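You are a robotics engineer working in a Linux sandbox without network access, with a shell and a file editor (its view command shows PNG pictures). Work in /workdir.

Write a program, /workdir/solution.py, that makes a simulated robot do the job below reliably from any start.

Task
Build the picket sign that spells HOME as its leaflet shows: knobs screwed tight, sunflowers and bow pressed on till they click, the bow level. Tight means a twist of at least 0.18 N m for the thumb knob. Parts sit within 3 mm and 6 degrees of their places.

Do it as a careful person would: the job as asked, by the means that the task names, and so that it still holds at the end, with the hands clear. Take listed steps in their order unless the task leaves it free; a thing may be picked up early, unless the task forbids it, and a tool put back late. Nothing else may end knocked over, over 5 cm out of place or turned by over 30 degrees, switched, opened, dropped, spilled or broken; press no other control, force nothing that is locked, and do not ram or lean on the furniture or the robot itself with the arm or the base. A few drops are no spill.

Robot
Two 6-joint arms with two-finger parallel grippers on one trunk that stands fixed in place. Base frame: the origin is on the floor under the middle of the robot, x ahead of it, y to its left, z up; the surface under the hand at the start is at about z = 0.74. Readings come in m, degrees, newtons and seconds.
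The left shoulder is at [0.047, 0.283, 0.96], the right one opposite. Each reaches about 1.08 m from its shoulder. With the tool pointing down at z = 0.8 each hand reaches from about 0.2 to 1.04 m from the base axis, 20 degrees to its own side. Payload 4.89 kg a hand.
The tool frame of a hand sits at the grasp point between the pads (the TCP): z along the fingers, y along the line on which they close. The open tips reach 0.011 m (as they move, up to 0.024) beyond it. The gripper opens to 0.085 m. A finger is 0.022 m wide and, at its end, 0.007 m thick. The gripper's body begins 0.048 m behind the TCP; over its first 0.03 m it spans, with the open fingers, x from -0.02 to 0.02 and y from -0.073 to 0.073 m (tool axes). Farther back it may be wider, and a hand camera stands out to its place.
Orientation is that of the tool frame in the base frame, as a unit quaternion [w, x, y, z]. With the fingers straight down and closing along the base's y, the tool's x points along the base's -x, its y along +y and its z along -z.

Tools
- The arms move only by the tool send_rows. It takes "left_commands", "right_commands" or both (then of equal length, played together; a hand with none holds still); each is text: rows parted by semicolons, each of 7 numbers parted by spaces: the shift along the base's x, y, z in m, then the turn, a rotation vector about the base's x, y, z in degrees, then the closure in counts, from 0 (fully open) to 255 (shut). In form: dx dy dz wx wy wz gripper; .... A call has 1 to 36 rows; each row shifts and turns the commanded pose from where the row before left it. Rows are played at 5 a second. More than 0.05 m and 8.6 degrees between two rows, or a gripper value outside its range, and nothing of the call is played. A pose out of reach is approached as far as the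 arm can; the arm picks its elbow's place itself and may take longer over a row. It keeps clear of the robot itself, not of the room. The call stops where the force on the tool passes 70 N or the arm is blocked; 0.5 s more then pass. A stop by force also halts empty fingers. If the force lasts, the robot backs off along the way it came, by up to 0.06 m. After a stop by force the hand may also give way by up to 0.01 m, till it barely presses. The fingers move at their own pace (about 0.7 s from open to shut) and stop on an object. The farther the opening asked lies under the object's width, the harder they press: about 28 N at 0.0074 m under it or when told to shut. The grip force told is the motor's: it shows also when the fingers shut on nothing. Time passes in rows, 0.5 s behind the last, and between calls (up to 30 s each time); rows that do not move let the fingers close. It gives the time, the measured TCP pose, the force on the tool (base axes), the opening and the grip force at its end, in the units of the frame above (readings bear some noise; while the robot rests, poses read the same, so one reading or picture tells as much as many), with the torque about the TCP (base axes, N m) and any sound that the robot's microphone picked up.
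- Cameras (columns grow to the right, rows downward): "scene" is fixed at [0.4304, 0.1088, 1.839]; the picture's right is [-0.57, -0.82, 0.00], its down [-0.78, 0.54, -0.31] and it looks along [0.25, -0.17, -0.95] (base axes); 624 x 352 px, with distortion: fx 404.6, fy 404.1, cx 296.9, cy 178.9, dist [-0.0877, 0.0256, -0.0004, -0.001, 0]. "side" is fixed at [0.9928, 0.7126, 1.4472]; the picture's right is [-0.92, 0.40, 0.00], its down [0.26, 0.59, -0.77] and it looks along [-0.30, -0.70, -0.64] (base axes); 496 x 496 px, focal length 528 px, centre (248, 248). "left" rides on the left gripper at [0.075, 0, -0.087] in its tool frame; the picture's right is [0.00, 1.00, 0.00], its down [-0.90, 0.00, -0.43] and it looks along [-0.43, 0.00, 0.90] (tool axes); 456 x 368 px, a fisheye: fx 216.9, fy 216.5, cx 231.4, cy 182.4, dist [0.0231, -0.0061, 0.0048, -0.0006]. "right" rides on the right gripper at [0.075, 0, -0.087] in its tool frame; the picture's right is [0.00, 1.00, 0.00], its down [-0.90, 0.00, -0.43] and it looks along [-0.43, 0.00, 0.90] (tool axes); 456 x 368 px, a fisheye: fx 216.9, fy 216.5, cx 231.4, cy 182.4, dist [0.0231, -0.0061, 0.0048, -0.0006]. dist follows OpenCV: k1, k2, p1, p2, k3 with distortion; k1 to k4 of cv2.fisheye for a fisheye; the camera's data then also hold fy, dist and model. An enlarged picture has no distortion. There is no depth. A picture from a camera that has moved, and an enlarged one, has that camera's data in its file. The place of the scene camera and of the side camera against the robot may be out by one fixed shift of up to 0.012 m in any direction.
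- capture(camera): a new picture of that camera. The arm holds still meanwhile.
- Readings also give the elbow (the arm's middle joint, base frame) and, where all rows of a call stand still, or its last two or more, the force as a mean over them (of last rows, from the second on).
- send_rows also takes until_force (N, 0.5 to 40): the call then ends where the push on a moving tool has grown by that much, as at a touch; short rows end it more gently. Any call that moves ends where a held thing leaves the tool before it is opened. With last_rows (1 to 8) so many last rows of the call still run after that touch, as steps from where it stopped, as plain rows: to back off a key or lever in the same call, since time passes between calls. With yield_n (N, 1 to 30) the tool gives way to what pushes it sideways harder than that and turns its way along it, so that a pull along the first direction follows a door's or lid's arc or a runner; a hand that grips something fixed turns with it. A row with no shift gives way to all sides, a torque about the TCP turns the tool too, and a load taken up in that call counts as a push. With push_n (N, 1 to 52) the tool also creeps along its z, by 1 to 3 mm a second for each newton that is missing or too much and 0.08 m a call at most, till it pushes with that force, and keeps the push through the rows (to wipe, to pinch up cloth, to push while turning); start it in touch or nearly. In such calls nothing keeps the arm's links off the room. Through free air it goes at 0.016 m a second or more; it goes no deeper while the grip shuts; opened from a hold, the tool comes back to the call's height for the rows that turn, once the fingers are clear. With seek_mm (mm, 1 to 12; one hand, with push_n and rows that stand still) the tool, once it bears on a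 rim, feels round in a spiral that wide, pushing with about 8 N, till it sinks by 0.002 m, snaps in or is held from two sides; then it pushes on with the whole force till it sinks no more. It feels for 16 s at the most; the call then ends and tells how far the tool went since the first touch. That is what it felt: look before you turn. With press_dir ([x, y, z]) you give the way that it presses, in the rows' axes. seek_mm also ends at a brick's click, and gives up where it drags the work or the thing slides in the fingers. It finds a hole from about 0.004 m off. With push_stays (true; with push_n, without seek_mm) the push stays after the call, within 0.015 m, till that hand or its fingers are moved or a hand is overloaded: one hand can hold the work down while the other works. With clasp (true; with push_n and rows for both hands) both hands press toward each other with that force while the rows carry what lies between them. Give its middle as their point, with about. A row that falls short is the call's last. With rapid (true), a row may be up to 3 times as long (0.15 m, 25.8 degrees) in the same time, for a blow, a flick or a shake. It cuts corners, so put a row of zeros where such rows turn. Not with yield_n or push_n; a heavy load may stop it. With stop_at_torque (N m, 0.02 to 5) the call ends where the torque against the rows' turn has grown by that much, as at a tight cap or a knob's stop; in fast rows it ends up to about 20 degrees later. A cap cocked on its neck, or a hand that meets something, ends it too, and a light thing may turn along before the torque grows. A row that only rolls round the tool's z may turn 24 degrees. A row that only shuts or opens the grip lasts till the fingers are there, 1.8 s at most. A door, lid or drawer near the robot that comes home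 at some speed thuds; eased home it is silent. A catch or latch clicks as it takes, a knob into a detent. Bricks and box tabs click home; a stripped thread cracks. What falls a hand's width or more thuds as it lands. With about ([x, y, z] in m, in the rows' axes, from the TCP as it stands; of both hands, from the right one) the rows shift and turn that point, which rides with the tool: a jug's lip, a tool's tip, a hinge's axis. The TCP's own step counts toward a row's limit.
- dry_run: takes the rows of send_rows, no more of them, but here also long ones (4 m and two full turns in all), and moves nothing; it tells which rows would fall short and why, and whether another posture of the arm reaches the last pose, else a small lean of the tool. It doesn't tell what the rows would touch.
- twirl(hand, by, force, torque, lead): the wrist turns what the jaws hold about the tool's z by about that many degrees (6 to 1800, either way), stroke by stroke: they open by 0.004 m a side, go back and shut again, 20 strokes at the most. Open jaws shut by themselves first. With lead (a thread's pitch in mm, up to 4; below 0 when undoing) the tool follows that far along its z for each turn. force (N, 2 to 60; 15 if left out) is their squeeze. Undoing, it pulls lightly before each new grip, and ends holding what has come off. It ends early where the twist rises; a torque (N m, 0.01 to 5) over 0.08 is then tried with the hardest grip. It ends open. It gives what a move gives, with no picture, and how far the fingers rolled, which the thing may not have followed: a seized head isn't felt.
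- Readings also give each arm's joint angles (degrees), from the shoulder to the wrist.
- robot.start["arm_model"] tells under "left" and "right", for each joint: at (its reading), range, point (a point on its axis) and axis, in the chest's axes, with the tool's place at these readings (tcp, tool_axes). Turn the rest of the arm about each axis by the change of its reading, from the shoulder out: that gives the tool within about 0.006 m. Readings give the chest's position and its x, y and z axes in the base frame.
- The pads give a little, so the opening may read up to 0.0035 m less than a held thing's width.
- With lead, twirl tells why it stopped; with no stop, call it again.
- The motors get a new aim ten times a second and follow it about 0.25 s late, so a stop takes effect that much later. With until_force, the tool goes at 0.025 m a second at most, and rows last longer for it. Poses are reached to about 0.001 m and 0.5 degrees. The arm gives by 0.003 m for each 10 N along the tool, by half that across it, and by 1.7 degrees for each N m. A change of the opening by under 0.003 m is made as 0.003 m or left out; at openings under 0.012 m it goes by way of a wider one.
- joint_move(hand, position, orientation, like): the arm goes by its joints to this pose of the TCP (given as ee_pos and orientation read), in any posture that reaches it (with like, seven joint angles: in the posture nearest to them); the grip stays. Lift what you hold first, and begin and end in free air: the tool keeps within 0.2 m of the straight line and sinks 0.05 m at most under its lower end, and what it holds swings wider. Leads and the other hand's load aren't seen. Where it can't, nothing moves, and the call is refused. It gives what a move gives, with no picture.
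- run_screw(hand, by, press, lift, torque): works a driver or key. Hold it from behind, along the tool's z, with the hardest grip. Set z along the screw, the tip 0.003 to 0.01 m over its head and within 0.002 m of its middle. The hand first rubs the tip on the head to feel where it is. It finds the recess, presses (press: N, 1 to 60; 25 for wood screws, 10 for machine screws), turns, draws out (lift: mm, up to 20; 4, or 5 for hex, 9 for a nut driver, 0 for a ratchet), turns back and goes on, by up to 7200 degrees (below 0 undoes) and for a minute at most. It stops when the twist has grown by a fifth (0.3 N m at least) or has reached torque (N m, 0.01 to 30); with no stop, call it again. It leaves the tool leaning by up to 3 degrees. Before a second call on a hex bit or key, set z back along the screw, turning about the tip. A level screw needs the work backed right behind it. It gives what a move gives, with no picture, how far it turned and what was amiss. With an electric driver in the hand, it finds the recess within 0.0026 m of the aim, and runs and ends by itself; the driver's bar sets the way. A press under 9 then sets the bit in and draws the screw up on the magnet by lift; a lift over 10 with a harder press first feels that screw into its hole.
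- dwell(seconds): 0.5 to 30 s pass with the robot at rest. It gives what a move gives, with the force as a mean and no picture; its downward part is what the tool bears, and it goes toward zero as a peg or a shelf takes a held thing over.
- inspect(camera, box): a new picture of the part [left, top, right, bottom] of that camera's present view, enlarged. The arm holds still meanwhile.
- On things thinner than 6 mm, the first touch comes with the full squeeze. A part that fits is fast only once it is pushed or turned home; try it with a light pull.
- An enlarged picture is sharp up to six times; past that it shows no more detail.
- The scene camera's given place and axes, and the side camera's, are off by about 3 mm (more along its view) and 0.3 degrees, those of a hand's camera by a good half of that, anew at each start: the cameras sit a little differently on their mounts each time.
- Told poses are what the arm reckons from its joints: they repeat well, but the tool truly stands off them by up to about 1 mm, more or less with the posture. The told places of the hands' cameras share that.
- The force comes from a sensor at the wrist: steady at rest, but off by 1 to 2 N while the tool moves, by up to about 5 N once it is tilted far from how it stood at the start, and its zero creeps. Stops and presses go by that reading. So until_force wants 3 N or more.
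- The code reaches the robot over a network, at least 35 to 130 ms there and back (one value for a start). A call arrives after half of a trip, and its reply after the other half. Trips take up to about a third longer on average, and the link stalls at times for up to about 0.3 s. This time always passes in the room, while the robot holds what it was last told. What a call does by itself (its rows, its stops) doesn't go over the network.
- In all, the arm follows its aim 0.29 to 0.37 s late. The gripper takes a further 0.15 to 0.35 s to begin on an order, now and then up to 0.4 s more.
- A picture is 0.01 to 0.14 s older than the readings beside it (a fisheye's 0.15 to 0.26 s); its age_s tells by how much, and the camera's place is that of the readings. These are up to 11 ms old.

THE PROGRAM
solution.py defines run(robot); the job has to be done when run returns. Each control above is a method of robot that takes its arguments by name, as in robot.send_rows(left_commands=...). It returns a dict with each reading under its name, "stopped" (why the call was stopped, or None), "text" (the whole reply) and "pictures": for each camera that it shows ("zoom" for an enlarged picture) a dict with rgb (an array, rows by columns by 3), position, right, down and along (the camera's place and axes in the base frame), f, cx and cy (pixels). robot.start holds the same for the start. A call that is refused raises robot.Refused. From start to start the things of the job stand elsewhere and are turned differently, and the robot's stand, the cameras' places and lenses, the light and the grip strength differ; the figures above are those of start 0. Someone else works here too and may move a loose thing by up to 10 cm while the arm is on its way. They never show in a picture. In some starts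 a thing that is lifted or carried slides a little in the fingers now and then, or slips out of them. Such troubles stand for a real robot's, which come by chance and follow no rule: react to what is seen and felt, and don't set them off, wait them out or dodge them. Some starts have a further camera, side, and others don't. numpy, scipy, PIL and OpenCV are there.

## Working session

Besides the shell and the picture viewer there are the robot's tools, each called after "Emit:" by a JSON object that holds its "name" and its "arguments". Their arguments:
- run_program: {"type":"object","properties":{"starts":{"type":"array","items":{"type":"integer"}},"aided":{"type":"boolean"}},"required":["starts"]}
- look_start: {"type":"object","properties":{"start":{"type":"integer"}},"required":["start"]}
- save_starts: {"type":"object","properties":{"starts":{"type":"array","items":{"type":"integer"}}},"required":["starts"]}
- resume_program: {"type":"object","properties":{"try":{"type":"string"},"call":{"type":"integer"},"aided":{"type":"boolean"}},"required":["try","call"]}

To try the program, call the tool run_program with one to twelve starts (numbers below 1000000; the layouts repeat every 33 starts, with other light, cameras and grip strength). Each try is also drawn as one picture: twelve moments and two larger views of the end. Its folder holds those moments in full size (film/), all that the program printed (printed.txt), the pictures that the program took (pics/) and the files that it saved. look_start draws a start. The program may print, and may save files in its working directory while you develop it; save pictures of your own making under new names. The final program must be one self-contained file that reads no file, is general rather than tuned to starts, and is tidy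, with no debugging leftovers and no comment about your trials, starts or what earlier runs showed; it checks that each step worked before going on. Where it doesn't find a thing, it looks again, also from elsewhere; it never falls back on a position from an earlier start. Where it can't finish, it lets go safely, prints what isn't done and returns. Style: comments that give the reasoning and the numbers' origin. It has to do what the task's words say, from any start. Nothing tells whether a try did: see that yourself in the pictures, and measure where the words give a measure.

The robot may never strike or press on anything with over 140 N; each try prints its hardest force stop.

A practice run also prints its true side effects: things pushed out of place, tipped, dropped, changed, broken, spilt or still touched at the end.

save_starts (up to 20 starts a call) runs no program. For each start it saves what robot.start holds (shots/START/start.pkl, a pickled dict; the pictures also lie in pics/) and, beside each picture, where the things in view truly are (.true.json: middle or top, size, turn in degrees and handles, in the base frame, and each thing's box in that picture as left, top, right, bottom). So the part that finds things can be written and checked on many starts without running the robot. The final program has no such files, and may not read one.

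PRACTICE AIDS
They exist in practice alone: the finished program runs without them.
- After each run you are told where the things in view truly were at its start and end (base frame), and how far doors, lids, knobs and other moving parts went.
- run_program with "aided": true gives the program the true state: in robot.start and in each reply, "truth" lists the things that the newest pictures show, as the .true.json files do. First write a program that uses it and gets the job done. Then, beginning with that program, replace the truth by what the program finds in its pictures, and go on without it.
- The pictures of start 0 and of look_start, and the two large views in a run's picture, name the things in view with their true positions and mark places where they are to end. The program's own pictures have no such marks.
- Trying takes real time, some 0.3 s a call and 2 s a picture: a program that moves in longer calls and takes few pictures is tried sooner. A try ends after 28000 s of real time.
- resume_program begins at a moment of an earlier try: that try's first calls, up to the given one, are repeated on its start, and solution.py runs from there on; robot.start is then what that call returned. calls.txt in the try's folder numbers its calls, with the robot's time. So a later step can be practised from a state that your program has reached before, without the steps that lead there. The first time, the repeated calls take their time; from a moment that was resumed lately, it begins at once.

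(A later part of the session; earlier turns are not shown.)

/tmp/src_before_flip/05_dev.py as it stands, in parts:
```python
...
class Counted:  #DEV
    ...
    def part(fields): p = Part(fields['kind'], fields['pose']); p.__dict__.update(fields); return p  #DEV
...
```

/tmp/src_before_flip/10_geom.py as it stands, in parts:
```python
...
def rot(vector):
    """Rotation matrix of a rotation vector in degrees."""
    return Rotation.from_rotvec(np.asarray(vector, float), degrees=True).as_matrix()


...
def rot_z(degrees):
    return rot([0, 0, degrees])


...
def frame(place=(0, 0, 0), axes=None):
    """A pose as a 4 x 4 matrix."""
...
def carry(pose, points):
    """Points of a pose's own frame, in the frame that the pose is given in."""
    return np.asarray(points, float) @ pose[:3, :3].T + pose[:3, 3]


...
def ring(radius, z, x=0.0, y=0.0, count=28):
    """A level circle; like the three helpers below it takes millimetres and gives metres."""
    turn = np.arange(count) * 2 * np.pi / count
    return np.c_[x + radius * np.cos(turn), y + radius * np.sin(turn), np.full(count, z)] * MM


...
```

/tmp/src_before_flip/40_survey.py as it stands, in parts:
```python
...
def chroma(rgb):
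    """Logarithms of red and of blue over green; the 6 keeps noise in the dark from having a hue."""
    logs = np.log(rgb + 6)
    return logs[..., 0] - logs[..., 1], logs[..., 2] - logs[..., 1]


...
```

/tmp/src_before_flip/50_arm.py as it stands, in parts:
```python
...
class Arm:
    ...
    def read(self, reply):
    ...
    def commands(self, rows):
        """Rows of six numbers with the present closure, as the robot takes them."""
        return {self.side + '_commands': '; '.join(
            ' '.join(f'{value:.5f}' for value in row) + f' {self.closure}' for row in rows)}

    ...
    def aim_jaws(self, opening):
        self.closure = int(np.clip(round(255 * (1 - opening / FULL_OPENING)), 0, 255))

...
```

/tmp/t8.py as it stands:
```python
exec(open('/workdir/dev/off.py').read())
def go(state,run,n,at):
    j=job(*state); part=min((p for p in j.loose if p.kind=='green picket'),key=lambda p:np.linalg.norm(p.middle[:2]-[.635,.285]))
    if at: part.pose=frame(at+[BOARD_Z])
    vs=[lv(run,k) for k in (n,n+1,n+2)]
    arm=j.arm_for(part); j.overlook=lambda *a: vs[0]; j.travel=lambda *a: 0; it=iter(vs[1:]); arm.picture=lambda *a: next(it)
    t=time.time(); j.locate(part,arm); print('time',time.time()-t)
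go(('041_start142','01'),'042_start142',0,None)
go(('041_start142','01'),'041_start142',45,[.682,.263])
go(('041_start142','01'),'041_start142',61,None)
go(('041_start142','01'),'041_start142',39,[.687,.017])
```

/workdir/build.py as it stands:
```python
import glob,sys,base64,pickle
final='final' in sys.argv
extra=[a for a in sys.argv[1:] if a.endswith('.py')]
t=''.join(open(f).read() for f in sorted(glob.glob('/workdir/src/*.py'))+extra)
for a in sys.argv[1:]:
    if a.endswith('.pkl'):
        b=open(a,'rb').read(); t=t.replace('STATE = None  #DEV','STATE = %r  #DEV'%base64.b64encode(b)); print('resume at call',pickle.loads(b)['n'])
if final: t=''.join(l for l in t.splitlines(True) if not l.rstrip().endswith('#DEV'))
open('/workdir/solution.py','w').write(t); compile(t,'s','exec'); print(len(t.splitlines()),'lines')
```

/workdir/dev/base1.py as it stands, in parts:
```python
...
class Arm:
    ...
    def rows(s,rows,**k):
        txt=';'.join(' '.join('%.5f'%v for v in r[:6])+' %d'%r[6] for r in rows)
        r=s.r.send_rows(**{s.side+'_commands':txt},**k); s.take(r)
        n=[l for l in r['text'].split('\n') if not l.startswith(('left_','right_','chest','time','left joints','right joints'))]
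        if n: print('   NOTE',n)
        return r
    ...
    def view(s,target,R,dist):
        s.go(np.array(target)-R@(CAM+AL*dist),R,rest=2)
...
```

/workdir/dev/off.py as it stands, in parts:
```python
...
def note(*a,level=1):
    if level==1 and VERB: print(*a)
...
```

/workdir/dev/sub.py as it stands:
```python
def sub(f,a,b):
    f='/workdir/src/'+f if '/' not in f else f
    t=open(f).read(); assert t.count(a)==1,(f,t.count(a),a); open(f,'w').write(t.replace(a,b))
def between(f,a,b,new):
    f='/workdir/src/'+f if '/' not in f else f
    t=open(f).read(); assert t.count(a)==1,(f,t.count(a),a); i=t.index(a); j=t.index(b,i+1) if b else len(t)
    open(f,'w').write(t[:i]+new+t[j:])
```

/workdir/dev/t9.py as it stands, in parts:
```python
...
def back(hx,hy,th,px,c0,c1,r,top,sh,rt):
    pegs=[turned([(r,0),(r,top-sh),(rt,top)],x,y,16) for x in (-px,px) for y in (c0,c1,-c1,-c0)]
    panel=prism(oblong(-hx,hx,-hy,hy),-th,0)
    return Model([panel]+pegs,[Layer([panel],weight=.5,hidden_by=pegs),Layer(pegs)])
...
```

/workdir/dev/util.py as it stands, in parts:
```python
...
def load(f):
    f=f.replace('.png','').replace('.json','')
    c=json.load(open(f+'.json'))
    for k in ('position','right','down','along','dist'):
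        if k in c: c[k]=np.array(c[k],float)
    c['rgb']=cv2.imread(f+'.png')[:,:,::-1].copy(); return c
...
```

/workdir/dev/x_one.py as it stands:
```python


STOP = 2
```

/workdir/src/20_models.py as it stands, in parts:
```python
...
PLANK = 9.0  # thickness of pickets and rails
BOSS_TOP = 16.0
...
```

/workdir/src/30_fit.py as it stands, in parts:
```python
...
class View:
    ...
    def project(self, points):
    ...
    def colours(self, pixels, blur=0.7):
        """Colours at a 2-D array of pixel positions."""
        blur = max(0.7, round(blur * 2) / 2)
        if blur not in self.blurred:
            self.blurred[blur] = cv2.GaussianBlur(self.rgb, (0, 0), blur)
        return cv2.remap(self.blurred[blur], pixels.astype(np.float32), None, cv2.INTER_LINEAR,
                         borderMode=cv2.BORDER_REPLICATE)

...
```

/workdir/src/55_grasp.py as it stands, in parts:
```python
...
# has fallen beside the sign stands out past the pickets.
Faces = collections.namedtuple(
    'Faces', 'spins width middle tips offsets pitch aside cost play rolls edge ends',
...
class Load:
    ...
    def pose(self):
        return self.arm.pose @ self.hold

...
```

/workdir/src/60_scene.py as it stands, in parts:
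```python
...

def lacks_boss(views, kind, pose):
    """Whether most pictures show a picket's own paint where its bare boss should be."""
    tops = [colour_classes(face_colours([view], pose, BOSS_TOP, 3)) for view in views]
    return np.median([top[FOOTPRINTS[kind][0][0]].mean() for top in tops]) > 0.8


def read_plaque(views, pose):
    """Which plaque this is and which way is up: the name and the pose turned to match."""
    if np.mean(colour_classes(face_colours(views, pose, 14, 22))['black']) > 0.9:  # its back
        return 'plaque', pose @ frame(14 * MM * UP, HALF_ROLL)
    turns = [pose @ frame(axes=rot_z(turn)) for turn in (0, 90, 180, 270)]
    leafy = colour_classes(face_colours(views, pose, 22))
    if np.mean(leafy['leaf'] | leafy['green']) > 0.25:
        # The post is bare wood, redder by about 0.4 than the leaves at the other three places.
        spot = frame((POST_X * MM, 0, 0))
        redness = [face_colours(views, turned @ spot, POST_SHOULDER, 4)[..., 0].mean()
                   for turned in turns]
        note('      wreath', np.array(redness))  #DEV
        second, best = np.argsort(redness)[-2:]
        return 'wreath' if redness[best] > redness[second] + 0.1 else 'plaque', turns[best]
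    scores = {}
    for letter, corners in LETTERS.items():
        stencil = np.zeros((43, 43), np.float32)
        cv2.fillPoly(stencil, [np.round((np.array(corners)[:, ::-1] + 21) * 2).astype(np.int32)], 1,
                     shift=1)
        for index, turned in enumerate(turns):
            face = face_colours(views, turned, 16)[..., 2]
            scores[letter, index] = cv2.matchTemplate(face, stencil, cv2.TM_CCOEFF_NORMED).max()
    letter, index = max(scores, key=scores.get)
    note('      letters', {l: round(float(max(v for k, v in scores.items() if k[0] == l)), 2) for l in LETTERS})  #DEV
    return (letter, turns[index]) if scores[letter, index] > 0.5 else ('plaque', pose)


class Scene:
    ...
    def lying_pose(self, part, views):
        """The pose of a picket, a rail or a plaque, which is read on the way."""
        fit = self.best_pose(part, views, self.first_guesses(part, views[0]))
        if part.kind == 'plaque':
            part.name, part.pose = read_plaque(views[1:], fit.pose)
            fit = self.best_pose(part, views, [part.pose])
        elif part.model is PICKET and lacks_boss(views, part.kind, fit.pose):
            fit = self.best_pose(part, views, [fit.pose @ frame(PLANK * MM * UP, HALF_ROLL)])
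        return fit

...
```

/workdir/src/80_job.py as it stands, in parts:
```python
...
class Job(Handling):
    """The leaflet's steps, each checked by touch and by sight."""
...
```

```bash
cd /workdir; cat > /tmp/e4.py <<'EOF'
exec(open('/workdir/dev/sub.py').read())
between('src/60_scene.py','''def lacks_boss(''','''def read_plaque(''','''def lacks_boss(views, pose):
    """Whether a picket shows its back. The bare boss on its face differs from the paint round it
    by 0.15 or more in chroma, even in glare."""
    rings = carry(pose, [ring(3, BOSS_TOP), ring(20, PLANK)])
    hues = np.array([np.median(chroma(view.colours(view.project(rings))), axis=2) for view in views])
    return np.median(np.linalg.norm(hues[..., 0] - hues[..., 1], axis=1)) < 0.07


''')
sub('src/60_scene.py','lacks_boss(views, part.kind, fit.pose)','lacks_boss(views, fit.pose)')
EOF
python3 /tmp/e4.py; python3 /tmp/t8.py | grep located; echo "

STOP = 4" > dev/x_one.py; python3 build.py dev/x_one.py runs/044_start178/state_03.pkl; awk 'length>100 && !/#DEV/' src/*.py
```

```text
  located green picket [686.42 281.48 765.63] tilt 175.25 head -6.43 share 0.67 views 0 
  located green picket [686.51 281.47 766.  ] tilt 175.30 head -6.45 share 0.71 views 45 
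  located green picket [633.36 285.33 766.24] tilt 179.90 head 0.26 share 0.65 views 61 
  located green picket [687.31  31.95 779.58] tilt 39.28 head 0.00 share 0.79 views 39 
resume at call 500
2562 lines
# the tool may be turned about the faces' length (up to 30 the pads hold two opposite edges, at 90 they
    hues = np.array([np.median(chroma(view.colours(view.project(rings))), axis=2) for view in views])
        goals = [(0, frame(place, rot([135 * giver.sense, 0, 0]) @ rot_z(turn))) for turn in (0, 180)]
```

Emit:
{"name": "resume_program", "arguments": {"try": "044_start178", "call": 730}}

```text
start 178: the program ran to its end; ended at 1081 s after 225 calls; force stops 0; side effects: none; picture: runs/045_start178/film.png
truly, at the start (base frame, m): sign back middle [0.65, -0.015, 0.769], turned -90.0 degrees; white picket middle [0.597, 0.37, 0.765], turned -90.0 degrees; green picket middle [0.597, 0.285, 0.765], turned -90.0 degrees; white picket middle [0.597, -0.315, 0.765], turned -90.0 degrees; green picket middle [0.612, -0.4, 0.765], turned -90.0 degrees; cross rail middle [0.497, -0.015, 0.761], turned -90.0 degrees; cross rail middle [0.8, -0.015, 0.761], turned -90.0 degrees; letter h plaque middle [0.78, 0.29, 0.757], turned 64.0 degrees; wreath plaque middle [0.83, 0.37, 0.764], turned -96.0 degrees; letter m plaque middle [0.8, -0.211, 0.757], turned -153.0 degrees; letter e plaque middle [0.82, -0.37, 0.757], turned -92.0 degrees; thumb knob middle [0.456, 0.328, 0.753], turned -96.0 degrees; sunflower button middle [0.631, 0.219, 0.759], turned -152.0 degrees; thumb knob middle [0.568, 0.158, 0.758], turned -100.0 degrees; sunflower button middle [0.705, 0.195, 0.759], turned -90.0 degrees; thumb knob middle [0.5, -0.197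, 0.758], turned -167.0 degrees
truly, at the end (base frame, m): sign back middle [0.65, -0.015, 0.769], turned -90.0 degrees; white picket middle [0.649, 0.084, 0.771], turned -90.0 degrees; green picket middle [0.649, 0.018, 0.771], turned -90.0 degrees; white picket middle [0.649, -0.048, 0.771], turned -90.0 degrees; green picket middle [0.649, -0.114, 0.771], turned -90.0 degrees; cross rail middle [0.497, -0.015, 0.761], turned -90.0 degrees; cross rail middle [0.8, -0.015, 0.761], turned -90.0 degrees; letter h plaque middle [0.78, 0.29, 0.757], turned 64.0 degrees; wreath plaque middle [0.83, 0.37, 0.764], turned -96.0 degrees; letter m plaque middle [0.8, -0.211, 0.757], turned -153.0 degrees; letter e plaque middle [0.82, -0.37, 0.757], turned -92.0 degrees; thumb knob middle [0.456, 0.328, 0.753], turned -96.0 degrees; sunflower button middle [0.631, 0.218, 0.759], turned -153.0 degrees; thumb knob middle [0.568, 0.158, 0.758], turned -100.0 degrees; sunflower button middle [0.705, 0.195, 0.759], turned -90.0 degrees; thumb knob middle [0.5, -0.197, 0.758], turned -167.0 degrees
Not mounted: rail, rail, knob, knob, knob, knob, sunflower, sunflower, sunflower, sunflower, H, wreath, M, E, bow
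```

```bash
cd /workdir; cat runs/045_start178/log.txt | cut -c1-250 | grep -v "shows\|flat\|beside"
```

```text
checkpoint 03 call 500
STEP 3 green picket (0, -99.0, 0) t 870.3
    refind []
    EDGE? bar 0.30 ['-0.16 [ 665.4 -329.8  820.1] tilt 76.6 head -75.57', '-0.16 [ 665.1 -329.8  820.1] tilt 75.1 head -75.70']
  located green picket [ 598. -400.  757.] tilt 0.0 head 0.00 share 0.03 views 0 NOT THERE
  MISS 1
    refind []
    EDGE? bar 0.30 ['-0.21 [ 676.  -346.8  822.5] tilt 97.3 head 152.39', '-0.21 [ 677.5 -343.9  819. ] tilt 87.9 head 153.21']
  located green picket [ 598. -400.  757.] tilt 0.0 head 0.00 share 0.01 views 3 NOT THERE
  MISS 2
  stock back []
  stock rail [(0.83, [496.0, -16.0], -2.0), (0.82, [798.0, -14.0], 2.0)]
  stock white picket []
  stock green picket [(0.6, [604.0, -174.0], 355.0)]
  stock plaque [(0.89, [778.0, 290.0], 150.0), (0.85, [816.0, -370.0], 0.0), (0.83, [798.0, -212.0], 120.0), (0.82, [826.0, 370.0], 170.0)]
  stock sunflower [(0.93, [634.0, -248.0], 0.0), (0.93, [630.0, 218.0], 0.0), (0.9, [704.0, 194.0], 0.0), (0.55, [812.0, -452.0], 0.0)]
  stock bow [(0.58, [806.0, 176.0], 160.0)]
  stock knob [(0.92, [568.0, 158.0], 0.0), (0.82, [576.0, -226.0], 0.0), (0.71, [500.0, -200.0], 0.0), (0.38, [470.0, 328.0], 0.0)]
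    refind [(0.79, [0.0, 5.0], 0.0, 'green picket')]
  located green picket [ 616.5 -174.4  772.8] tilt 141.7 head -0.26 share 0.79 views 12 
  plan TURN OVER ('right', (180, 52, 18, 0, [0.0, -0.0, -0.0]), -180, 6.2, '[637.3 -14.9 863. ] tilt 135.0 head 0.00') ('left', (0, 9.0, 90, -72, [0.0, -0.0, -0.0]), 0, 15.2, '[582.  284.  780.5] tilt 65.0 head 0.00')
    refit [ 616.6 -174.6  772.3] tilt 142.0 head -0.22
    refit [ 616.6 -174.6  772.3] tilt 142.1 head -0.20
    gripped 0.0521 28.0 hold [-0.1 -1.7  8.6] tilt 18.0 head 179.73
    in hand 17 shift [-0.33  0.28 -0.15] turn [-0.04  0.11  0.04] share 0.90 w 0.0521
    in hand 18 shift [ 0.07 -0.04  0.02] turn [ 0.07 -0.02  0.05] share 0.79 w 0.0521
    refit [636.3 -15.4 862.9] tilt 134.5 head 0.39
    refit [635.9 -14.3 863.8] tilt 134.2 head 0.72
    gripped 0.0093 27.4 hold [-72.6  -4.   34.2] tilt 90.3 head 179.65
    in hand 21 shift [-0.12 -0.36  0.  ] turn [-0.02 -0.01  0.18] share 0.80 w 0.0093
    in hand 22 shift [-0.07  0.04  0.21] turn [ 0.16 -0.07 -0.12] share 0.91 w 0.0087
    refind [(0.97, [-12.0, -24.0], 0.0, 'green picket')]
  located green picket [580.8 267.7 757.2] tilt 0.1 head -0.07 share 0.79 views 23 
  plan direct left (0, 52, 0, 0, [0.0, 0.0, 0.0]) pitch 0 open 68 cost 1.5 goal [ 637.6 -113.9  763. ] tilt 0.0 head 0.15
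    refit [580.8 267.6 757.1] tilt 0.1 head -0.07
    refit [580.8 267.6 757.1] tilt 0.1 head -0.04
    gripped 0.0521 27.7 hold [-0.1  0.1 23.3] tilt 179.8 head 179.93
    in hand 28 shift [-0.23 -0.12 -0.2 ] turn [-0.01  0.05 -0.02] share 0.85 w 0.0521
    sign [29] [-0.83  0.32  0.03] turn -0.20 share 0.79 292
    in hand 30 shift [-0.05  0.02 -0.1 ] turn [-0.04  0.1   0.02] share 0.79 w 0.0521
    host 31 [ 0.24 -0.47  0.  ] share 0.76 103 
    down: height 0.2 off [ 0.02 -0.24] force [ 0.2 -0.8  0.8] True 
    sign [32] [-0.12 -0.22  0.19] turn 0.09 share 0.69 613
    check 33 [ 0.16 -0.54] turn -0.02 shares [0.81]
```

```bash
cd /workdir; cat > /tmp/e5.py <<'EOF'
exec(open('/workdir/dev/sub.py').read())
sub('src/60_scene.py','''    hues = np.array([np.median(chroma(view.colours(view.project(rings))), axis=2) for view in views])
    return np.median(np.linalg.norm(hues[..., 0] - hues[..., 1], axis=1)) < 0.07
''','''    hues = [np.median(chroma(view.colours(view.project(rings))), axis=2).T for view in views]
    return np.median([np.linalg.norm(boss - beside) for boss, beside in hues]) < 0.07
''')
sub('src/70_handling.py','''        goals = [(0, frame(place, rot([135 * giver.sense, 0, 0]) @ rot_z(turn))) for turn in (0, 180)]
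''','''        roll = rot([135 * giver.sense, 0, 0])
        goals = [(0, frame(place, roll @ rot_z(turn))) for turn in (0, 180)]
''')
between('src/55_grasp.py','''# the tool may be turned about the faces' length''','''Faces = coll''','''# the tool may be turned about the faces' length (up to 30 the pads hold two opposite edges, at 90
# they close across the part's thickness, edge away from its middle); ends: offsets at which a part
# that has fallen beside the sign stands out past the pickets.
''')
EOF
python3 /tmp/e5.py; python3 /tmp/t8.py | grep located; awk 'length>100 && !/#DEV/' src/*.py; cat dev/x_drops.py; sed -n 1,400p dev/ev.sh; grep -h -B3 -A3 "left the tool" runs/041_start142/full.txt | cut -c1-330 | head -40
```

```text
  located green picket [686.42 281.48 765.63] tilt 175.25 head -6.43 share 0.67 views 0 
  located green picket [686.51 281.47 766.  ] tilt 175.30 head -6.45 share 0.71 views 45 
  located green picket [633.36 285.33 766.24] tilt 179.90 head 0.26 share 0.65 views 61 
  located green picket [687.31  31.95 779.58] tilt 39.28 head 0.00 share 0.79 views 39 

# practice only: let go of parts over the sign, to exercise the recovery
_put_on, _DONE, _RNG = Job.put_on, set(), []
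WHICH = {1: .3, 2: .6, 3: .6, 4: .5, 5: .5, 14: 1, 15: 1, 16: 1, 17: 1, 18: 0, **{k: .3 for k in range(6, 14)}}
def put_on(self, load, host, seat):
    k, arm = len(self.mounted), load.arm
    if not _RNG: _RNG.append(np.random.default_rng(int(abs(self.back.pose[0, 3]) * 1e7)))
    rng = _RNG[0]
    if k not in _DONE:
        _DONE.add(k)
        if rng.random() < WHICH.get(k, 0):
            tool = load.tool_for(host.pose @ seat)
            tallest = max([FACE_Z + PEG_TOP * MM] + [p.corners[:, 2].max() for p in self.mounted])
            hanging = tool[2, 3] - self.extent(arm, tool)[:, 2].min()
            if rng.random() < 0.3:
                goal = shifted(tool, UP * (GRIPS[load.part.kind].entry + rng.uniform(0.006, 0.04)) + np.r_[rng.normal(0, 0.002, 2), 0])
            else:
                way = unit((load.origin - tool)[:3, 3] * [1, 1, 0])
                goal = shifted(tool, way * rng.uniform(0.005, 0.09) + UP * (tallest + hanging + 0.025 - tool[2, 3]))
            self.travel(arm, goal)
            note('    TEST DROP', (goal - tool)[:3, 3] * 1000)
            arm.load = None
            arm.jaws(load.width + 0.003)
            arm.load = load
            raise Dropped
    return _put_on(self, load, host, seat)
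Job.put_on = put_on
for d in /workdir/runs/$1*; do echo "== $(basename $d)"; awk '/^STEP/{s=$0; next} /[A-Z]{4,}/{if(s){print substr(s,1,40); s=""} print}' $d/log.txt | cut -c1-${2:-170} | uniq -c | sed 's/^ *1 //' | head -${3:-40}; done
    in hand 37 shift [-0.03  0.03 -0.16] turn [ 0.05 -0.01  0.08] share 0.78 w 0.0519
    view 38
    host 38 [-0.03 -0.49  0.  ] share 0.66 99 
    l 166.5 [687.4  17.2 822.6] f [0.6 0.  0.5] tq [0.   0.09 0.01] w 0.04 {'stopped': 'stopped in row 2 (left hand): the held thing left the tool; the commanded pose is now the measured one', 'stopped in row 2 (left hand)': 'the held thing left the tool; the commanded pose is now the measured one'}
    DROPPED at [686.8  17.2 800.6] tilt 0.1 head -0.06 166.5
    l 168.0 [687.4  17.1 822.6] f [0.5 0.2 0.5] tq [-0.05  0.02  0.  ] w 0.056 
    l 169.9 [698.2  17.9 916.5] f [ 0.  -0.   0.4] tq [-0.03  0.06  0.  ] w 0.0848 
--
    view 44
    in hand 44 shift [-0.31  0.04 -0.08] turn [-0.09 -0.14 -0.07] share 0.80 w 0.016
    l 206.6 [687.5  48.7 841.7] f [ 0.4 -0.3 -0.9] tq [ 0.02  0.09 -0.02] w 0.016 
    l 208.9 [682.3 267.4 863.2] f [ 0.9 -1.1  0. ] tq [0.18 0.12 0.02] w 0.0043 {'stopped': 'stopped in row 9 (left hand): the held thing left the tool; the commanded pose is now the measured one', 'stopped in row 9 (left hand)': 'the held thing left the tool; the commanded pose is now the measured one'}
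    DROPPED at [682.3 263.2 827.1] tilt 18.7 head -0.09 208.9
    l 210.8 [682.4 267.5 863. ] f [ 0.4 -0.7  0.1] tq [0.08 0.05 0.01] w 0.0204 
    l 215.5 [693.2 263.2 916.8] f [ 0.1 -0.2  0. ] tq [0.03 0.03 0.01] w 0.0853 
--
    l 467.0 [686.7  17.3 823.6] f [ 0.5  0.2 -0.7] tq [-0.01  0.12  0.03] w 0.0519 
    l 468.1 [686.9  18.1 815.4] f [ 0.3 -0.1 -0.6] tq [0.02 0.07 0.04] w 0.0519 
    l 469.1 [686.5  17.1 814.9] f [ 0.2  0.4 -0.4] tq [-0.03  0.05  0.03] w 0.0519 
    l 470.6 [686.9  17.9 815.8] f [ 0.1  0.2 -0.1] tq [-0.03  0.05  0.03] w 0.04 {'stopped': 'stopped in row 2 (left hand): the held thing left the tool; the commanded pose is now the measured one', 'stopped in row 2 (left hand)': 'the held thing left the tool; the commanded pose is now the measured one'}
    DROPPED at [687.2  17.9 793.4] tilt 0.1 head 0.01 470.6
    l 472.0 [686.9  17.9 815.8] f [ 0.3 -0.  -0.2] tq [-0.04  0.09  0.02] w 0.056 
    l 473.9 [698.7  18.  916.7] f [ 0.6  0.3 -0.3] tq [0.04 0.08 0.03] w 0.0848 
```

```bash
cd /workdir; cat > dev/x_slips.py <<'EOF'


# practice only: let parts go at random moments of a carry
_play, _take, _S = Arm.play, Job.take, dict(left=None, rng=None, n=collections.Counter())
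def take(self, part, plan, views):
    if _S['rng'] is None: _S['rng'] = np.random.default_rng(int(abs(self.back.pose[0, 3]) * 1e7))
    k, rng = len(self.mounted), _S['rng']
    chance = (0.75 if part.kind not in ('knob', 'sunflower') else 0.4) * 0.3 ** _S['n'][k]
    _S['left'] = int(rng.integers(4, 40)) if rng.random() < chance else None
    _S['k'] = k
    return _take(self, part, plan, views)
def play(self, rows, **options):
    if self.load and _S['left'] is not None and 'push_n' not in options:
        if _S['left'] < len(rows):
            at, _S['left'] = _S['left'], None
            if self.load.pose[2, 3] < 0.80 and rows[at][2] < 0 and rows[at][2] > -0.0035: return _play(self, rows, **options)
            _S['n'][_S['k']] += 1
            first = max(0, at - 30)
            if first: _play(self, rows[:first], **options)
            text = self.commands(rows[first:at])[self.side + '_commands']
            self.aim_jaws(self.load.width + 0.003)
            more = self.commands(list(rows[at:at + 4]) + [np.zeros(6)])[self.side + '_commands']
            note('    TEST DROP')
            self.read(self.robot.send_rows(**{self.side + '_commands': '; '.join(t for t in (text, more) if t)}, **options))
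            raise Dropped
        _S['left'] -= len(rows)
    return _play(self, rows, **options)
Job.take, Arm.play = take, play
EOF
python3 build.py dev/x_slips.py
```

```text
2588 lines
```

Emit:
{"name": "run_program", "arguments": {"starts": [166,167,169,170,171,173,174,176]}}

```text
start 166: the program ran to its end; ended at 2654 s after 1576 calls; force stops 0; side effects: none; picture: runs/046_start166/film.png
truly, at the start (base frame, m): sign back middle [0.647, 0.021, 0.769], turned -90.0 degrees; white picket middle [0.598, 0.425, 0.765], turned 82.0 degrees; green picket middle [0.607, 0.325, 0.765], turned -98.0 degrees; white picket middle [0.593, -0.279, 0.765], turned -90.0 degrees; green picket middle [0.693, -0.397, 0.761], turned -86.0 degrees; cross rail middle [0.493, 0.021, 0.761], turned -90.0 degrees; cross rail middle [0.796, 0.021, 0.761], turned -90.0 degrees; letter h plaque middle [0.766, 0.321, 0.757], turned -90.0 degrees; wreath plaque middle [0.766, 0.406, 0.765], turned -90.0 degrees; letter m plaque middle [0.869, -0.224, 0.748], turned -88.0 degrees; letter e plaque middle [0.894, -0.359, 0.748], turned 109.0 degrees; thumb knob middle [0.487, 0.191, 0.758], turned -173.0 degrees; sunflower button middle [0.62, 0.203, 0.759], turned 75.0 degrees; thumb knob middle [0.571, 0.231, 0.758], turned -90.0 degrees; sunflower button middle [0.691, 0.247, 0.759], turned -12.0 degrees; thumb knob middle [0.606, -0.174, 0.758], turned 158.0 degrees
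truly, at the end (base frame, m): sign back middle [0.645, 0.023, 0.769], turned -90.0 degrees; white picket middle [0.644, 0.121, 0.771], turned -90.0 degrees; green picket middle [0.644, 0.056, 0.771], turned -91.0 degrees; white picket middle [0.643, -0.01, 0.771], turned -90.0 degrees; green picket middle [0.642, -0.076, 0.771], turned -90.0 degrees; cross rail middle [0.57, 0.024, 0.776], turned -90.0 degrees; cross rail middle [0.693, 0.022, 0.776], turned -91.0 degrees; letter h plaque middle [0.633, 0.122, 0.78], turned -90.0 degrees; wreath plaque middle [0.633, 0.055, 0.788], turned -91.0 degrees; letter m plaque middle [0.631, -0.01, 0.78], turned -90.0 degrees; letter e plaque middle [0.631, -0.076, 0.78], turned -90.0 degrees; thumb knob middle [0.57, 0.123, 0.79], turned 117.0 degrees; sunflower button middle [0.694, 0.056, 0.792], turned 75.0 degrees; thumb knob middle [0.694, 0.122, 0.79], turned -124.0 degrees; sunflower button middle [0.57, 0.057, 0.792], turned -13.0 degrees; thumb knob middle [0.693, -0.076, 0.79], turned 130.0 degrees
The sign is finished.

start 167: the program ran to its end; ended at 2824 s after 1584 calls; force stops 0; side effects: none; picture: runs/046_start167/film.png
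truly, at the start (base frame, m): sign back middle [0.75, -0.065, 0.769], turned -90.0 degrees; white picket middle [0.696, 0.32, 0.765], turned -90.0 degrees; green picket middle [0.696, 0.235, 0.765], turned -90.0 degrees; white picket middle [0.696, -0.365, 0.765], turned -90.0 degrees; green picket middle [0.7, -0.499, 0.759], turned 71.0 degrees; cross rail middle [0.597, -0.065, 0.761], turned -90.0 degrees; cross rail middle [0.9, -0.065, 0.761], turned -90.0 degrees; letter h plaque middle [0.908, 0.228, 0.757], turned -88.0 degrees; wreath plaque middle [0.87, 0.32, 0.765], turned -90.0 degrees; letter m plaque middle [0.933, -0.271, 0.755], turned 177.0 degrees; letter e plaque middle [0.967, -0.376, 0.748], turned 178.0 degrees; thumb knob middle [0.607, 0.126, 0.758], turned -102.0 degrees; sunflower button middle [0.74, 0.145, 0.759], turned -90.0 degrees; thumb knob middle [0.574, 0.173, 0.758], turned -88.0 degrees; sunflower button middle [0.658, 0.141, 0.759], turned 83.0 degrees; thumb knob middle [0.597, -0.26, 0.758], turned -67.0 degrees
truly, at the end (base frame, m): sign back middle [0.75, -0.063, 0.769], turned -90.0 degrees; white picket middle [0.748, 0.036, 0.771], turned -90.0 degrees; green picket middle [0.748, -0.031, 0.771], turned -90.0 degrees; white picket middle [0.748, -0.097, 0.771], turned -90.0 degrees; green picket middle [0.748, -0.161, 0.771], turned -90.0 degrees; cross rail middle [0.675, -0.063, 0.776], turned -90.0 degrees; cross rail middle [0.798, -0.063, 0.776], turned -90.0 degrees; letter h plaque middle [0.737, 0.036, 0.78], turned -89.0 degrees; wreath plaque middle [0.737, -0.031, 0.788], turned -90.0 degrees; letter m plaque middle [0.737, -0.096, 0.78], turned -90.0 degrees; letter e plaque middle [0.736, -0.161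, 0.78], turned -90.0 degrees; thumb knob middle [0.798, 0.036, 0.79], turned -124.0 degrees; sunflower button middle [0.798, -0.03, 0.792], turned -91.0 degrees; thumb knob middle [0.674, 0.036, 0.79], turned -107.0 degrees; sunflower button middle [0.674, -0.03, 0.792], turned -164.0 degrees; thumb knob middle [0.674, -0.162, 0.79], turned -87.0 degrees
The sign is finished.

start 169: the program ran to its end; ended at 2493 s after 1359 calls; force stops 0; side effects: none; picture: runs/046_start169/film.png
truly, at the start (base frame, m): sign back middle [0.7, 0.035, 0.769], turned -90.0 degrees; white picket middle [0.609, 0.431, 0.765], turned 80.0 degrees; green picket middle [0.646, 0.335, 0.765], turned -90.0 degrees; white picket middle [0.703, -0.26, 0.765], turned -103.0 degrees; green picket middle [0.719, -0.37, 0.765], turned -84.0 degrees; cross rail middle [0.547, 0.035, 0.761], turned -90.0 degrees; cross rail middle [0.85, 0.035, 0.761], turned -90.0 degrees; letter h plaque middle [0.82, 0.335, 0.757], turned -90.0 degrees; wreath plaque middle [0.855, 0.42, 0.765], turned -63.0 degrees; letter m plaque middle [0.886, -0.367, 0.755], turned -81.0 degrees; letter e plaque middle [1.026, -0.208, 0.748], turned -26.0 degrees; thumb knob middle [0.557, 0.256, 0.758], turned -2.0 degrees; sunflower button middle [0.696, 0.253, 0.759], turned -4.0 degrees; thumb knob middle [0.55, 0.212, 0.758], turned -26.0 degrees; sunflower button middle [0.755, 0.245, 0.759], turned -90.0 degrees; thumb knob middle [0.523, -0.15, 0.758], turned 71.0 degrees
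truly, at the end (base frame, m): sign back middle [0.701, 0.038, 0.769], turned -90.0 degrees; white picket middle [0.698, 0.137, 0.771], turned -90.0 degrees; green picket middle [0.699, 0.07, 0.771], turned -89.0 degrees; white picket middle [0.699, 0.005, 0.771], turned -90.0 degrees; green picket middle [0.7, -0.061, 0.771], turned -90.0 degrees; cross rail middle [0.625, 0.037, 0.776], turned -90.0 degrees; cross rail middle [0.749, 0.037, 0.776], turned -90.0 degrees; letter h plaque middle [0.686, 0.137, 0.78], turned -89.0 degrees; wreath plaque middle [0.687, 0.071, 0.788], turned -89.0 degrees; letter m plaque middle [0.688, 0.005, 0.78], turned -90.0 degrees; letter e plaque middle [0.688, -0.061, 0.78], turned -89.0 degrees; thumb knob middle [0.624, 0.136, 0.79], turned -17.0 degrees; sunflower button middle [0.625, 0.07, 0.792], turned -4.0 degrees; thumb knob middle [0.748, 0.137, 0.79], turned -42.0 degrees; sunflower button middle [0.749, 0.071, 0.792], turned -89.0 degrees; thumb knob middle [0.626, -0.062, 0.79], turned 44.0 degrees
The sign is finished.

start 170: the program ran to its end; ended at 1145 s after 691 calls; force stops 0; side effects: none; picture: runs/046_start170/film.png
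truly, at the start (base frame, m): sign back middle [0.6, -0.015, 0.769], turned -90.0 degrees; white picket middle [0.546, 0.37, 0.765], turned -90.0 degrees; green picket middle [0.546, 0.285, 0.765], turned -90.0 degrees; white picket middle [0.547, -0.315, 0.765], turned -90.0 degrees; green picket middle [0.541, -0.449, 0.758], turned -124.0 degrees; cross rail middle [0.447, -0.015, 0.761], turned -90.0 degrees; cross rail middle [0.75, -0.015, 0.761], turned -90.0 degrees; letter h plaque middle [0.773, 0.294, 0.757], turned 139.0 degrees; wreath plaque middle [0.72, 0.37, 0.765], turned -90.0 degrees; letter m plaque middle [0.829, -0.293, 0.748], turned -63.0 degrees; letter e plaque middle [0.82, -0.406, 0.748], turned -56.0 degrees; thumb knob middle [0.471, 0.21, 0.758], turned 175.0 degrees; sunflower button middle [0.419, 0.225, 0.759], turned 4.0 degrees; thumb knob middle [0.565, 0.214, 0.758], turned 35.0 degrees; sunflower button middle [0.655, 0.195, 0.759], turned -90.0 degrees; thumb knob middle [0.435, -0.236, 0.758], turned 143.0 degrees
truly, at the end (base frame, m): sign back middle [0.602, -0.014, 0.769], turned -91.0 degrees; white picket middle [0.602, 0.085, 0.78], turned -91.0 degrees; green picket middle [0.601, 0.019, 0.778], turned -91.0 degrees; white picket middle [0.599, -0.047, 0.771], turned -91.0 degrees; green picket middle [0.598, -0.113, 0.771], turned -91.0 degrees; cross rail middle [0.44, -0.012, 0.761], turned -88.0 degrees; cross rail middle [0.65, -0.015, 0.779], turned -91.0 degrees; letter h plaque middle [0.773, 0.294, 0.757], turned 139.0 degrees; wreath plaque middle [0.72, 0.37, 0.765], turned -90.0 degrees; letter m plaque middle [0.829, -0.293, 0.748], turned -63.0 degrees; letter e plaque middle [0.82, -0.406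, 0.748], turned -56.0 degrees; thumb knob middle [0.471, 0.21, 0.758], turned 175.0 degrees; sunflower button middle [0.419, 0.225, 0.759], turned 4.0 degrees; thumb knob middle [0.565, 0.214, 0.758], turned 35.0 degrees; sunflower button middle [0.648, 0.226, 0.763], turned -54.0 degrees; thumb knob middle [0.435, -0.236, 0.758], turned 143.0 degrees
Stopped: the rail didn't go on
Not mounted: rail, knob, knob, knob, knob, sunflower, sunflower, sunflower, sunflower, H, wreath, M, E, bow

start 171: the program ran to its end; ended at 2880 s after 1383 calls; force stops 1, the hardest at 70 N; side effects: none; picture: runs/046_start171/film.png
truly, at the start (base frame, m): sign back middle [0.7, -0.015, 0.769], turned -90.0 degrees; white picket middle [0.663, 0.373, 0.765], turned 90.0 degrees; green picket middle [0.647, 0.285, 0.765], turned -90.0 degrees; white picket middle [0.646, -0.315, 0.765], turned -90.0 degrees; green picket middle [0.646, -0.4, 0.765], turned -90.0 degrees; cross rail middle [0.547, -0.015, 0.761], turned -90.0 degrees; cross rail middle [0.85, -0.015, 0.761], turned -90.0 degrees; letter h plaque middle [0.82, 0.285, 0.757], turned -90.0 degrees; wreath plaque middle [0.88, 0.38, 0.764], turned 142.0 degrees; letter m plaque middle [0.823, -0.224, 0.757], turned 152.0 degrees; letter e plaque middle [0.888, -0.424, 0.755], turned 44.0 degrees; thumb knob middle [0.507, 0.278, 0.753], turned 176.0 degrees; sunflower button middle [0.628, 0.171, 0.759], turned 5.0 degrees; thumb knob middle [0.55, 0.228, 0.758], turned 100.0 degrees; sunflower button middle [0.755, 0.195, 0.759], turned -90.0 degrees; thumb knob middle [0.537, -0.206, 0.758], turned 85.0 degrees
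truly, at the end (base frame, m): sign back middle [0.7, -0.014, 0.769], turned -91.0 degrees; white picket middle [0.699, 0.085, 0.771], turned -90.0 degrees; green picket middle [0.699, 0.019, 0.771], turned -91.0 degrees; white picket middle [0.698, -0.046, 0.771], turned -91.0 degrees; green picket middle [0.697, -0.113, 0.771], turned -91.0 degrees; cross rail middle [0.625, -0.013, 0.776], turned -90.0 degrees; cross rail middle [0.748, -0.015, 0.776], turned -91.0 degrees; letter h plaque middle [0.688, 0.085, 0.78], turned -91.0 degrees; wreath plaque middle [0.687, 0.019, 0.788], turned -91.0 degrees; letter m plaque middle [0.7, -0.034, 0.785], turned -94.0 degrees; letter e plaque middle [0.89, -0.424, 0.755], turned 45.0 degrees; thumb knob middle [0.625, 0.086, 0.79], turned 156.0 degrees; sunflower button middle [0.625, 0.02, 0.792], turned -10.0 degrees; thumb knob middle [0.749, 0.085, 0.79], turned 79.0 degrees; sunflower button middle [0.749, 0.019, 0.792], turned -91.0 degrees; thumb knob middle [0.623, -0.112, 0.79], turned 53.0 degrees
Stopped: the M didn't go on
Not mounted: M, E, bow

start 173: the program ran to its end; ended at 3686 s after 2874 calls; force stops 0; side effects: none; picture: runs/046_start173/film.png
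truly, at the start (base frame, m): sign back middle [0.8, -0.065, 0.769], turned -90.0 degrees; white picket middle [0.746, 0.32, 0.765], turned -90.0 degrees; green picket middle [0.746, 0.235, 0.765], turned -90.0 degrees; white picket middle [0.747, -0.365, 0.765], turned -90.0 degrees; green picket middle [0.776, -0.49, 0.761], turned -52.0 degrees; cross rail middle [0.647, -0.065, 0.761], turned -90.0 degrees; cross rail middle [0.95, -0.065, 0.761], turned -90.0 degrees; letter h plaque middle [0.921, 0.226, 0.757], turned 9.0 degrees; wreath plaque middle [0.942, 0.311, 0.765], turned 59.0 degrees; letter m plaque middle [0.996, -0.482, 0.754], turned -65.0 degrees; letter e plaque middle [0.958, -0.304, 0.757], turned 94.0 degrees; thumb knob middle [0.721, 0.157, 0.758], turned -65.0 degrees; sunflower button middle [0.79, 0.145, 0.759], turned -90.0 degrees; thumb knob middle [0.606, 0.178, 0.753], turned 134.0 degrees; sunflower button middle [0.855, 0.145, 0.759], turned -90.0 degrees; thumb knob middle [0.617, -0.309, 0.758], turned -115.0 degrees
truly, at the end (base frame, m): sign back middle [0.793, -0.063, 0.769], turned -92.0 degrees; white picket middle [0.79, -0.096, 0.771], turned -92.0 degrees; green picket middle [0.793, -0.03, 0.771], turned -92.0 degrees; white picket middle [0.795, 0.035, 0.771], turned -92.0 degrees; green picket middle [0.788, -0.162, 0.771], turned -92.0 degrees; cross rail middle [0.718, -0.06, 0.776], turned -92.0 degrees; cross rail middle [0.841, -0.065, 0.776], turned -92.0 degrees; letter h plaque middle [0.784, 0.035, 0.78], turned 88.0 degrees; wreath plaque middle [0.781, -0.03, 0.788], turned -92.0 degrees; letter m plaque middle [0.779, -0.095, 0.78], turned -92.0 degrees; letter e plaque middle [0.777, -0.161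, 0.78], turned -92.0 degrees; thumb knob middle [0.845, 0.035, 0.79], turned -83.0 degrees; sunflower button middle [0.719, -0.027, 0.792], turned -91.0 degrees; thumb knob middle [0.721, 0.039, 0.79], turned 117.0 degrees; sunflower button middle [0.843, -0.031, 0.792], turned -86.0 degrees; thumb knob middle [0.714, -0.159, 0.79], turned -144.0 degrees
The sign is finished.

start 174: the program ran to its end; ended at 2164 s after 1025 calls; force stops 0; side effects: none; picture: runs/046_start174/film.png
truly, at the start (base frame, m): sign back middle [0.65, -0.065, 0.769], turned -90.0 degrees; white picket middle [0.596, 0.32, 0.765], turned -90.0 degrees; green picket middle [0.596, 0.235, 0.765], turned -90.0 degrees; white picket middle [0.597, -0.365, 0.765], turned -90.0 degrees; green picket middle [0.597, -0.45, 0.765], turned -90.0 degrees; cross rail middle [0.497, -0.065, 0.761], turned -90.0 degrees; cross rail middle [0.8, -0.065, 0.761], turned -90.0 degrees; letter h plaque middle [0.832, 0.229, 0.756], turned 156.0 degrees; wreath plaque middle [0.822, 0.32, 0.765], turned -117.0 degrees; letter m plaque middle [0.746, -0.399, 0.757], turned -2.0 degrees; letter e plaque middle [0.832, -0.349, 0.756], turned -57.0 degrees; thumb knob middle [0.503, 0.178, 0.758], turned 94.0 degrees; sunflower button middle [0.64, 0.145, 0.759], turned -90.0 degrees; thumb knob middle [0.551, 0.113, 0.758], turned -97.0 degrees; sunflower button middle [0.705, 0.145, 0.759], turned -90.0 degrees; thumb knob middle [0.471, -0.261, 0.758], turned 34.0 degrees
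truly, at the end (base frame, m): sign back middle [0.648, -0.062, 0.769], turned -90.0 degrees; white picket middle [0.647, 0.036, 0.771], turned -90.0 degrees; green picket middle [0.646, -0.03, 0.771], turned -90.0 degrees; white picket middle [0.646, -0.096, 0.771], turned -90.0 degrees; green picket middle [0.646, -0.162, 0.771], turned -90.0 degrees; cross rail middle [0.572, -0.063, 0.776], turned -90.0 degrees; cross rail middle [0.696, -0.063, 0.776], turned -90.0 degrees; letter h plaque middle [0.636, 0.036, 0.78], turned 90.0 degrees; wreath plaque middle [0.634, -0.03, 0.788], turned -90.0 degrees; letter m plaque middle [0.635, -0.096, 0.78], turned -90.0 degrees; letter e plaque middle [0.635, -0.162, 0.78], turned -90.0 degrees; thumb knob middle [0.573, 0.037, 0.79], turned 68.0 degrees; sunflower button middle [0.573, -0.029, 0.792], turned -91.0 degrees; thumb knob middle [0.697, 0.036, 0.79], turned -121.0 degrees; sunflower button middle [0.697, -0.03, 0.792], turned -91.0 degrees; thumb knob middle [0.572, -0.161, 0.79], turned 8.0 degrees
The sign is finished.

start 176: the program ran to its end; ended at 3237 s after 2016 calls; force stops 0; side effects: none; picture: runs/046_start176/film.png
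truly, at the start (base frame, m): sign back middle [0.75, -0.065, 0.769], turned -90.0 degrees; white picket middle [0.657, 0.332, 0.762], turned -72.0 degrees; green picket middle [0.696, 0.235, 0.765], turned -90.0 degrees; white picket middle [0.696, -0.365, 0.765], turned -90.0 degrees; green picket middle [0.654, -0.49, 0.759], turned 118.0 degrees; cross rail middle [0.597, -0.065, 0.761], turned -90.0 degrees; cross rail middle [0.9, -0.065, 0.761], turned -90.0 degrees; letter h plaque middle [0.902, 0.239, 0.757], turned 144.0 degrees; wreath plaque middle [0.898, 0.337, 0.765], turned 171.0 degrees; letter m plaque middle [0.95, -0.41, 0.753], turned -7.0 degrees; letter e plaque middle [0.851, -0.443, 0.757], turned 167.0 degrees; thumb knob middle [0.587, 0.17, 0.758], turned -8.0 degrees; sunflower button middle [0.74, 0.145, 0.759], turned -90.0 degrees; thumb knob middle [0.651, 0.175, 0.758], turned -171.0 degrees; sunflower button middle [0.805, 0.145, 0.759], turned -90.0 degrees; thumb knob middle [0.613, -0.294, 0.758], turned 146.0 degrees
truly, at the end (base frame, m): sign back middle [0.747, -0.06, 0.769], turned -90.0 degrees; white picket middle [0.746, 0.039, 0.771], turned -90.0 degrees; green picket middle [0.745, -0.027, 0.771], turned -90.0 degrees; white picket middle [0.745, -0.093, 0.771], turned -90.0 degrees; green picket middle [0.744, -0.159, 0.771], turned -90.0 degrees; cross rail middle [0.672, -0.06, 0.776], turned -90.0 degrees; cross rail middle [0.795, -0.06, 0.776], turned -90.0 degrees; letter h plaque middle [0.734, 0.039, 0.78], turned 90.0 degrees; wreath plaque middle [0.734, -0.027, 0.788], turned -90.0 degrees; letter m plaque middle [0.733, -0.094, 0.78], turned -91.0 degrees; letter e plaque middle [0.733, -0.159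, 0.78], turned -91.0 degrees; thumb knob middle [0.672, 0.039, 0.79], turned -38.0 degrees; sunflower button middle [0.672, -0.027, 0.792], turned -89.0 degrees; thumb knob middle [0.796, 0.039, 0.79], turned 170.0 degrees; sunflower button middle [0.796, -0.027, 0.792], turned -90.0 degrees; thumb knob middle [0.671, -0.159, 0.79], turned 123.0 degrees
The sign is finished.
```

```bash
cd /workdir; cat > dev/brief.sh <<'EOF'
for d in /workdir/runs/$1*; do echo "== $(basename $d) drops $(grep -c DROPPED $d/log.txt)"; grep -v "shows\|flat \|beside\|refind\|refit\|in hand\|sign \[\|host\|check\|stock\|calib\|hanger\|gripped\|down:\|letters\|poses\|twirl\|press:.*\(snap\|click\)\|wreath \[\|TEST\|EDGE\|SLID\|rehearsal" $d/log.txt | awk -v min=${2:-3} 'function out(){if(n>min)print s; n=0} /^STEP/{out(); s=$2" "$3": ";next} /located/{match($0,/tilt [0-9.]+/); s=s sprintf("L%d%s ",substr($0,RSTART+5,RLENGTH-5),($0~/NOT THERE/?"?":"")); n++; next} /plan/{s=s substr($2,1,3) " "; next} {s=s $1 " "} END{out()}' | cut -c1-${3:-330}; done
EOF
sh dev/brief.sh 046; grep -h "force" runs/046_start171/full.txt | grep stopped | grep -i "70\|limit\|over" | cut -c1-400 | head -3
```

```text
== 046_start166 drops 9
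3 green: L19 RES WRONG L18 RES L0 dir DROPPED L0 dir 
7 knob: L0 dir DROPPED L178 RES L89 RES L0 dir 
12 sunflower: L0 dir DROPPED L157 RES L83 RES L0 dir 
== 046_start167 drops 6
11 sunflower: L0 dir DROPPED L178 RES L178 RES DROPPED L177 RES L178 RES L0 dir 
15 wreath: dir DROPPED L12? MISS L62 RES L165 RES L89 RES dir 
== 046_start169 drops 9
16 M: L0 L12 dir DROPPED L172 RES BLOCKED L173 RES L90 RES L0 dir 
== 046_start170 drops 6
5 rail: L0 dir DROPPED L0 dir DROPPED L81? MISS L79 RES WRONG L75 RES MOVED L77 RES MOVED L79 RES MOVED L75 RES BLOCKED L77 RES BLOCKED L90? MISS L70? MISS L83 RES BLOCKED L75 RES BLOCKED L59 RES TRACE File job.build() ~~~~~~~~~^^ File self.do_step(name, ~~~~~~~~~~~~^^^^^^^^^^^^ File raise <run_path>.Unfinished:  
== 046_start171 drops 8
1 green: L0 dir DROPPED L27 dir WRONG L27 dir WRONG L26 dir 
16 M: L0 dir DROPPED L160 NO L160 NO L10 L160 NO L160 NO L160 NO L160 NO L160 NO L160 NO L161 NO L160 NO L160 NO L161 NO TRACE File job.build() ~~~~~~~~~^^ File self.do_step(name, ~~~~~~~~~~~~^^^^^^^^^^^^ File raise <run_path>.Unfinished:  
== 046_start173 drops 16
2 white: L159 TUR BLOCKED L157 TUR WRONG L179 TUR BLOCKED L179 TUR BLOCKED L179 TUR BLOCKED L179 TUR BLOCKED L179 TUR L0 dir DROPPED L0 dir 
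7 knob: L49 RES L0 dir DROPPED L0 dir MOVED L0 dir DROPPED L0 dir 
16 M: L0 L9 dir DROPPED L45 RES L0 dir DROPPED L170 RES CAUGHT L157 RES MOVED L164 RES CAUGHT L160? MISS L157 RES WRONG L166 RES CAUGHT L167 RES CAUGHT L166 RES L88 RES L0 dir 
17 E: L0 dir DROPPED L0 dir DROPPED L102 RES MOVED L53 RES DROPPED L0 dir DROPPED L0 dir 
== 046_start174 drops 7
== 046_start176 drops 10
0 white: L3 dir DROPPED L163 TUR L0 dir BLOCKED L0 dir BLOCKED L0 dir WRONG L0 dir BLOCKED L0 dir BLOCKED L0 dir BLOCKED L0 RES L0 dir sign 
17 E: L0 dir DROPPED L180 RES L89 RES L0 dir DROPPED L154 RES L179 RES L89 RES L0 dir 
    l 319.3 [686.8 143.7 791.3] f [-2.8  0.1  3.8] tq [ 0.19 -0.31  0.13] w 0.04 {'stopped': 'stopped in row 1 (left hand): the force on the tool passed its limit at 70 N (the readings are from after the stop); the commanded pose is now the measured one', 'stops so far': '1, the hardest at 70 N', 'stopped in row 1 (left hand)': 'the force on the tool passed its limit at 70 N (the readings are from
    l 407.6 [707.6  17.7 789.1] f [0.3 0.1 0.3] tq [0.   0.02 0.02] w 0.052 {'stopped': "stopped in row 22 (left hand): the force on the tool changed by as much as was asked; the commanded pose now lies on the row's line, as far along as the tool got", 'stops so far': '1, the hardest at 70 N', 'stopped in row 22 (left hand)': "the force on the tool changed by as much as was asked; the commanded po
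    r 465.5 [687.3 -47.8 786.8] f [-0.1  0.7  0.5] tq [-0.16 -0.04  0.  ] w 0.052 {'stopped': "stopped in row 22 (right hand): the force on the tool changed by as much as was asked; the commanded pose now lies on the row's line, as far along as the tool got", 'stops so far': '1, the hardest at 70 N', 'stopped in row 22 (right hand)': "the force on the tool changed by as much as was asked; the comm
```

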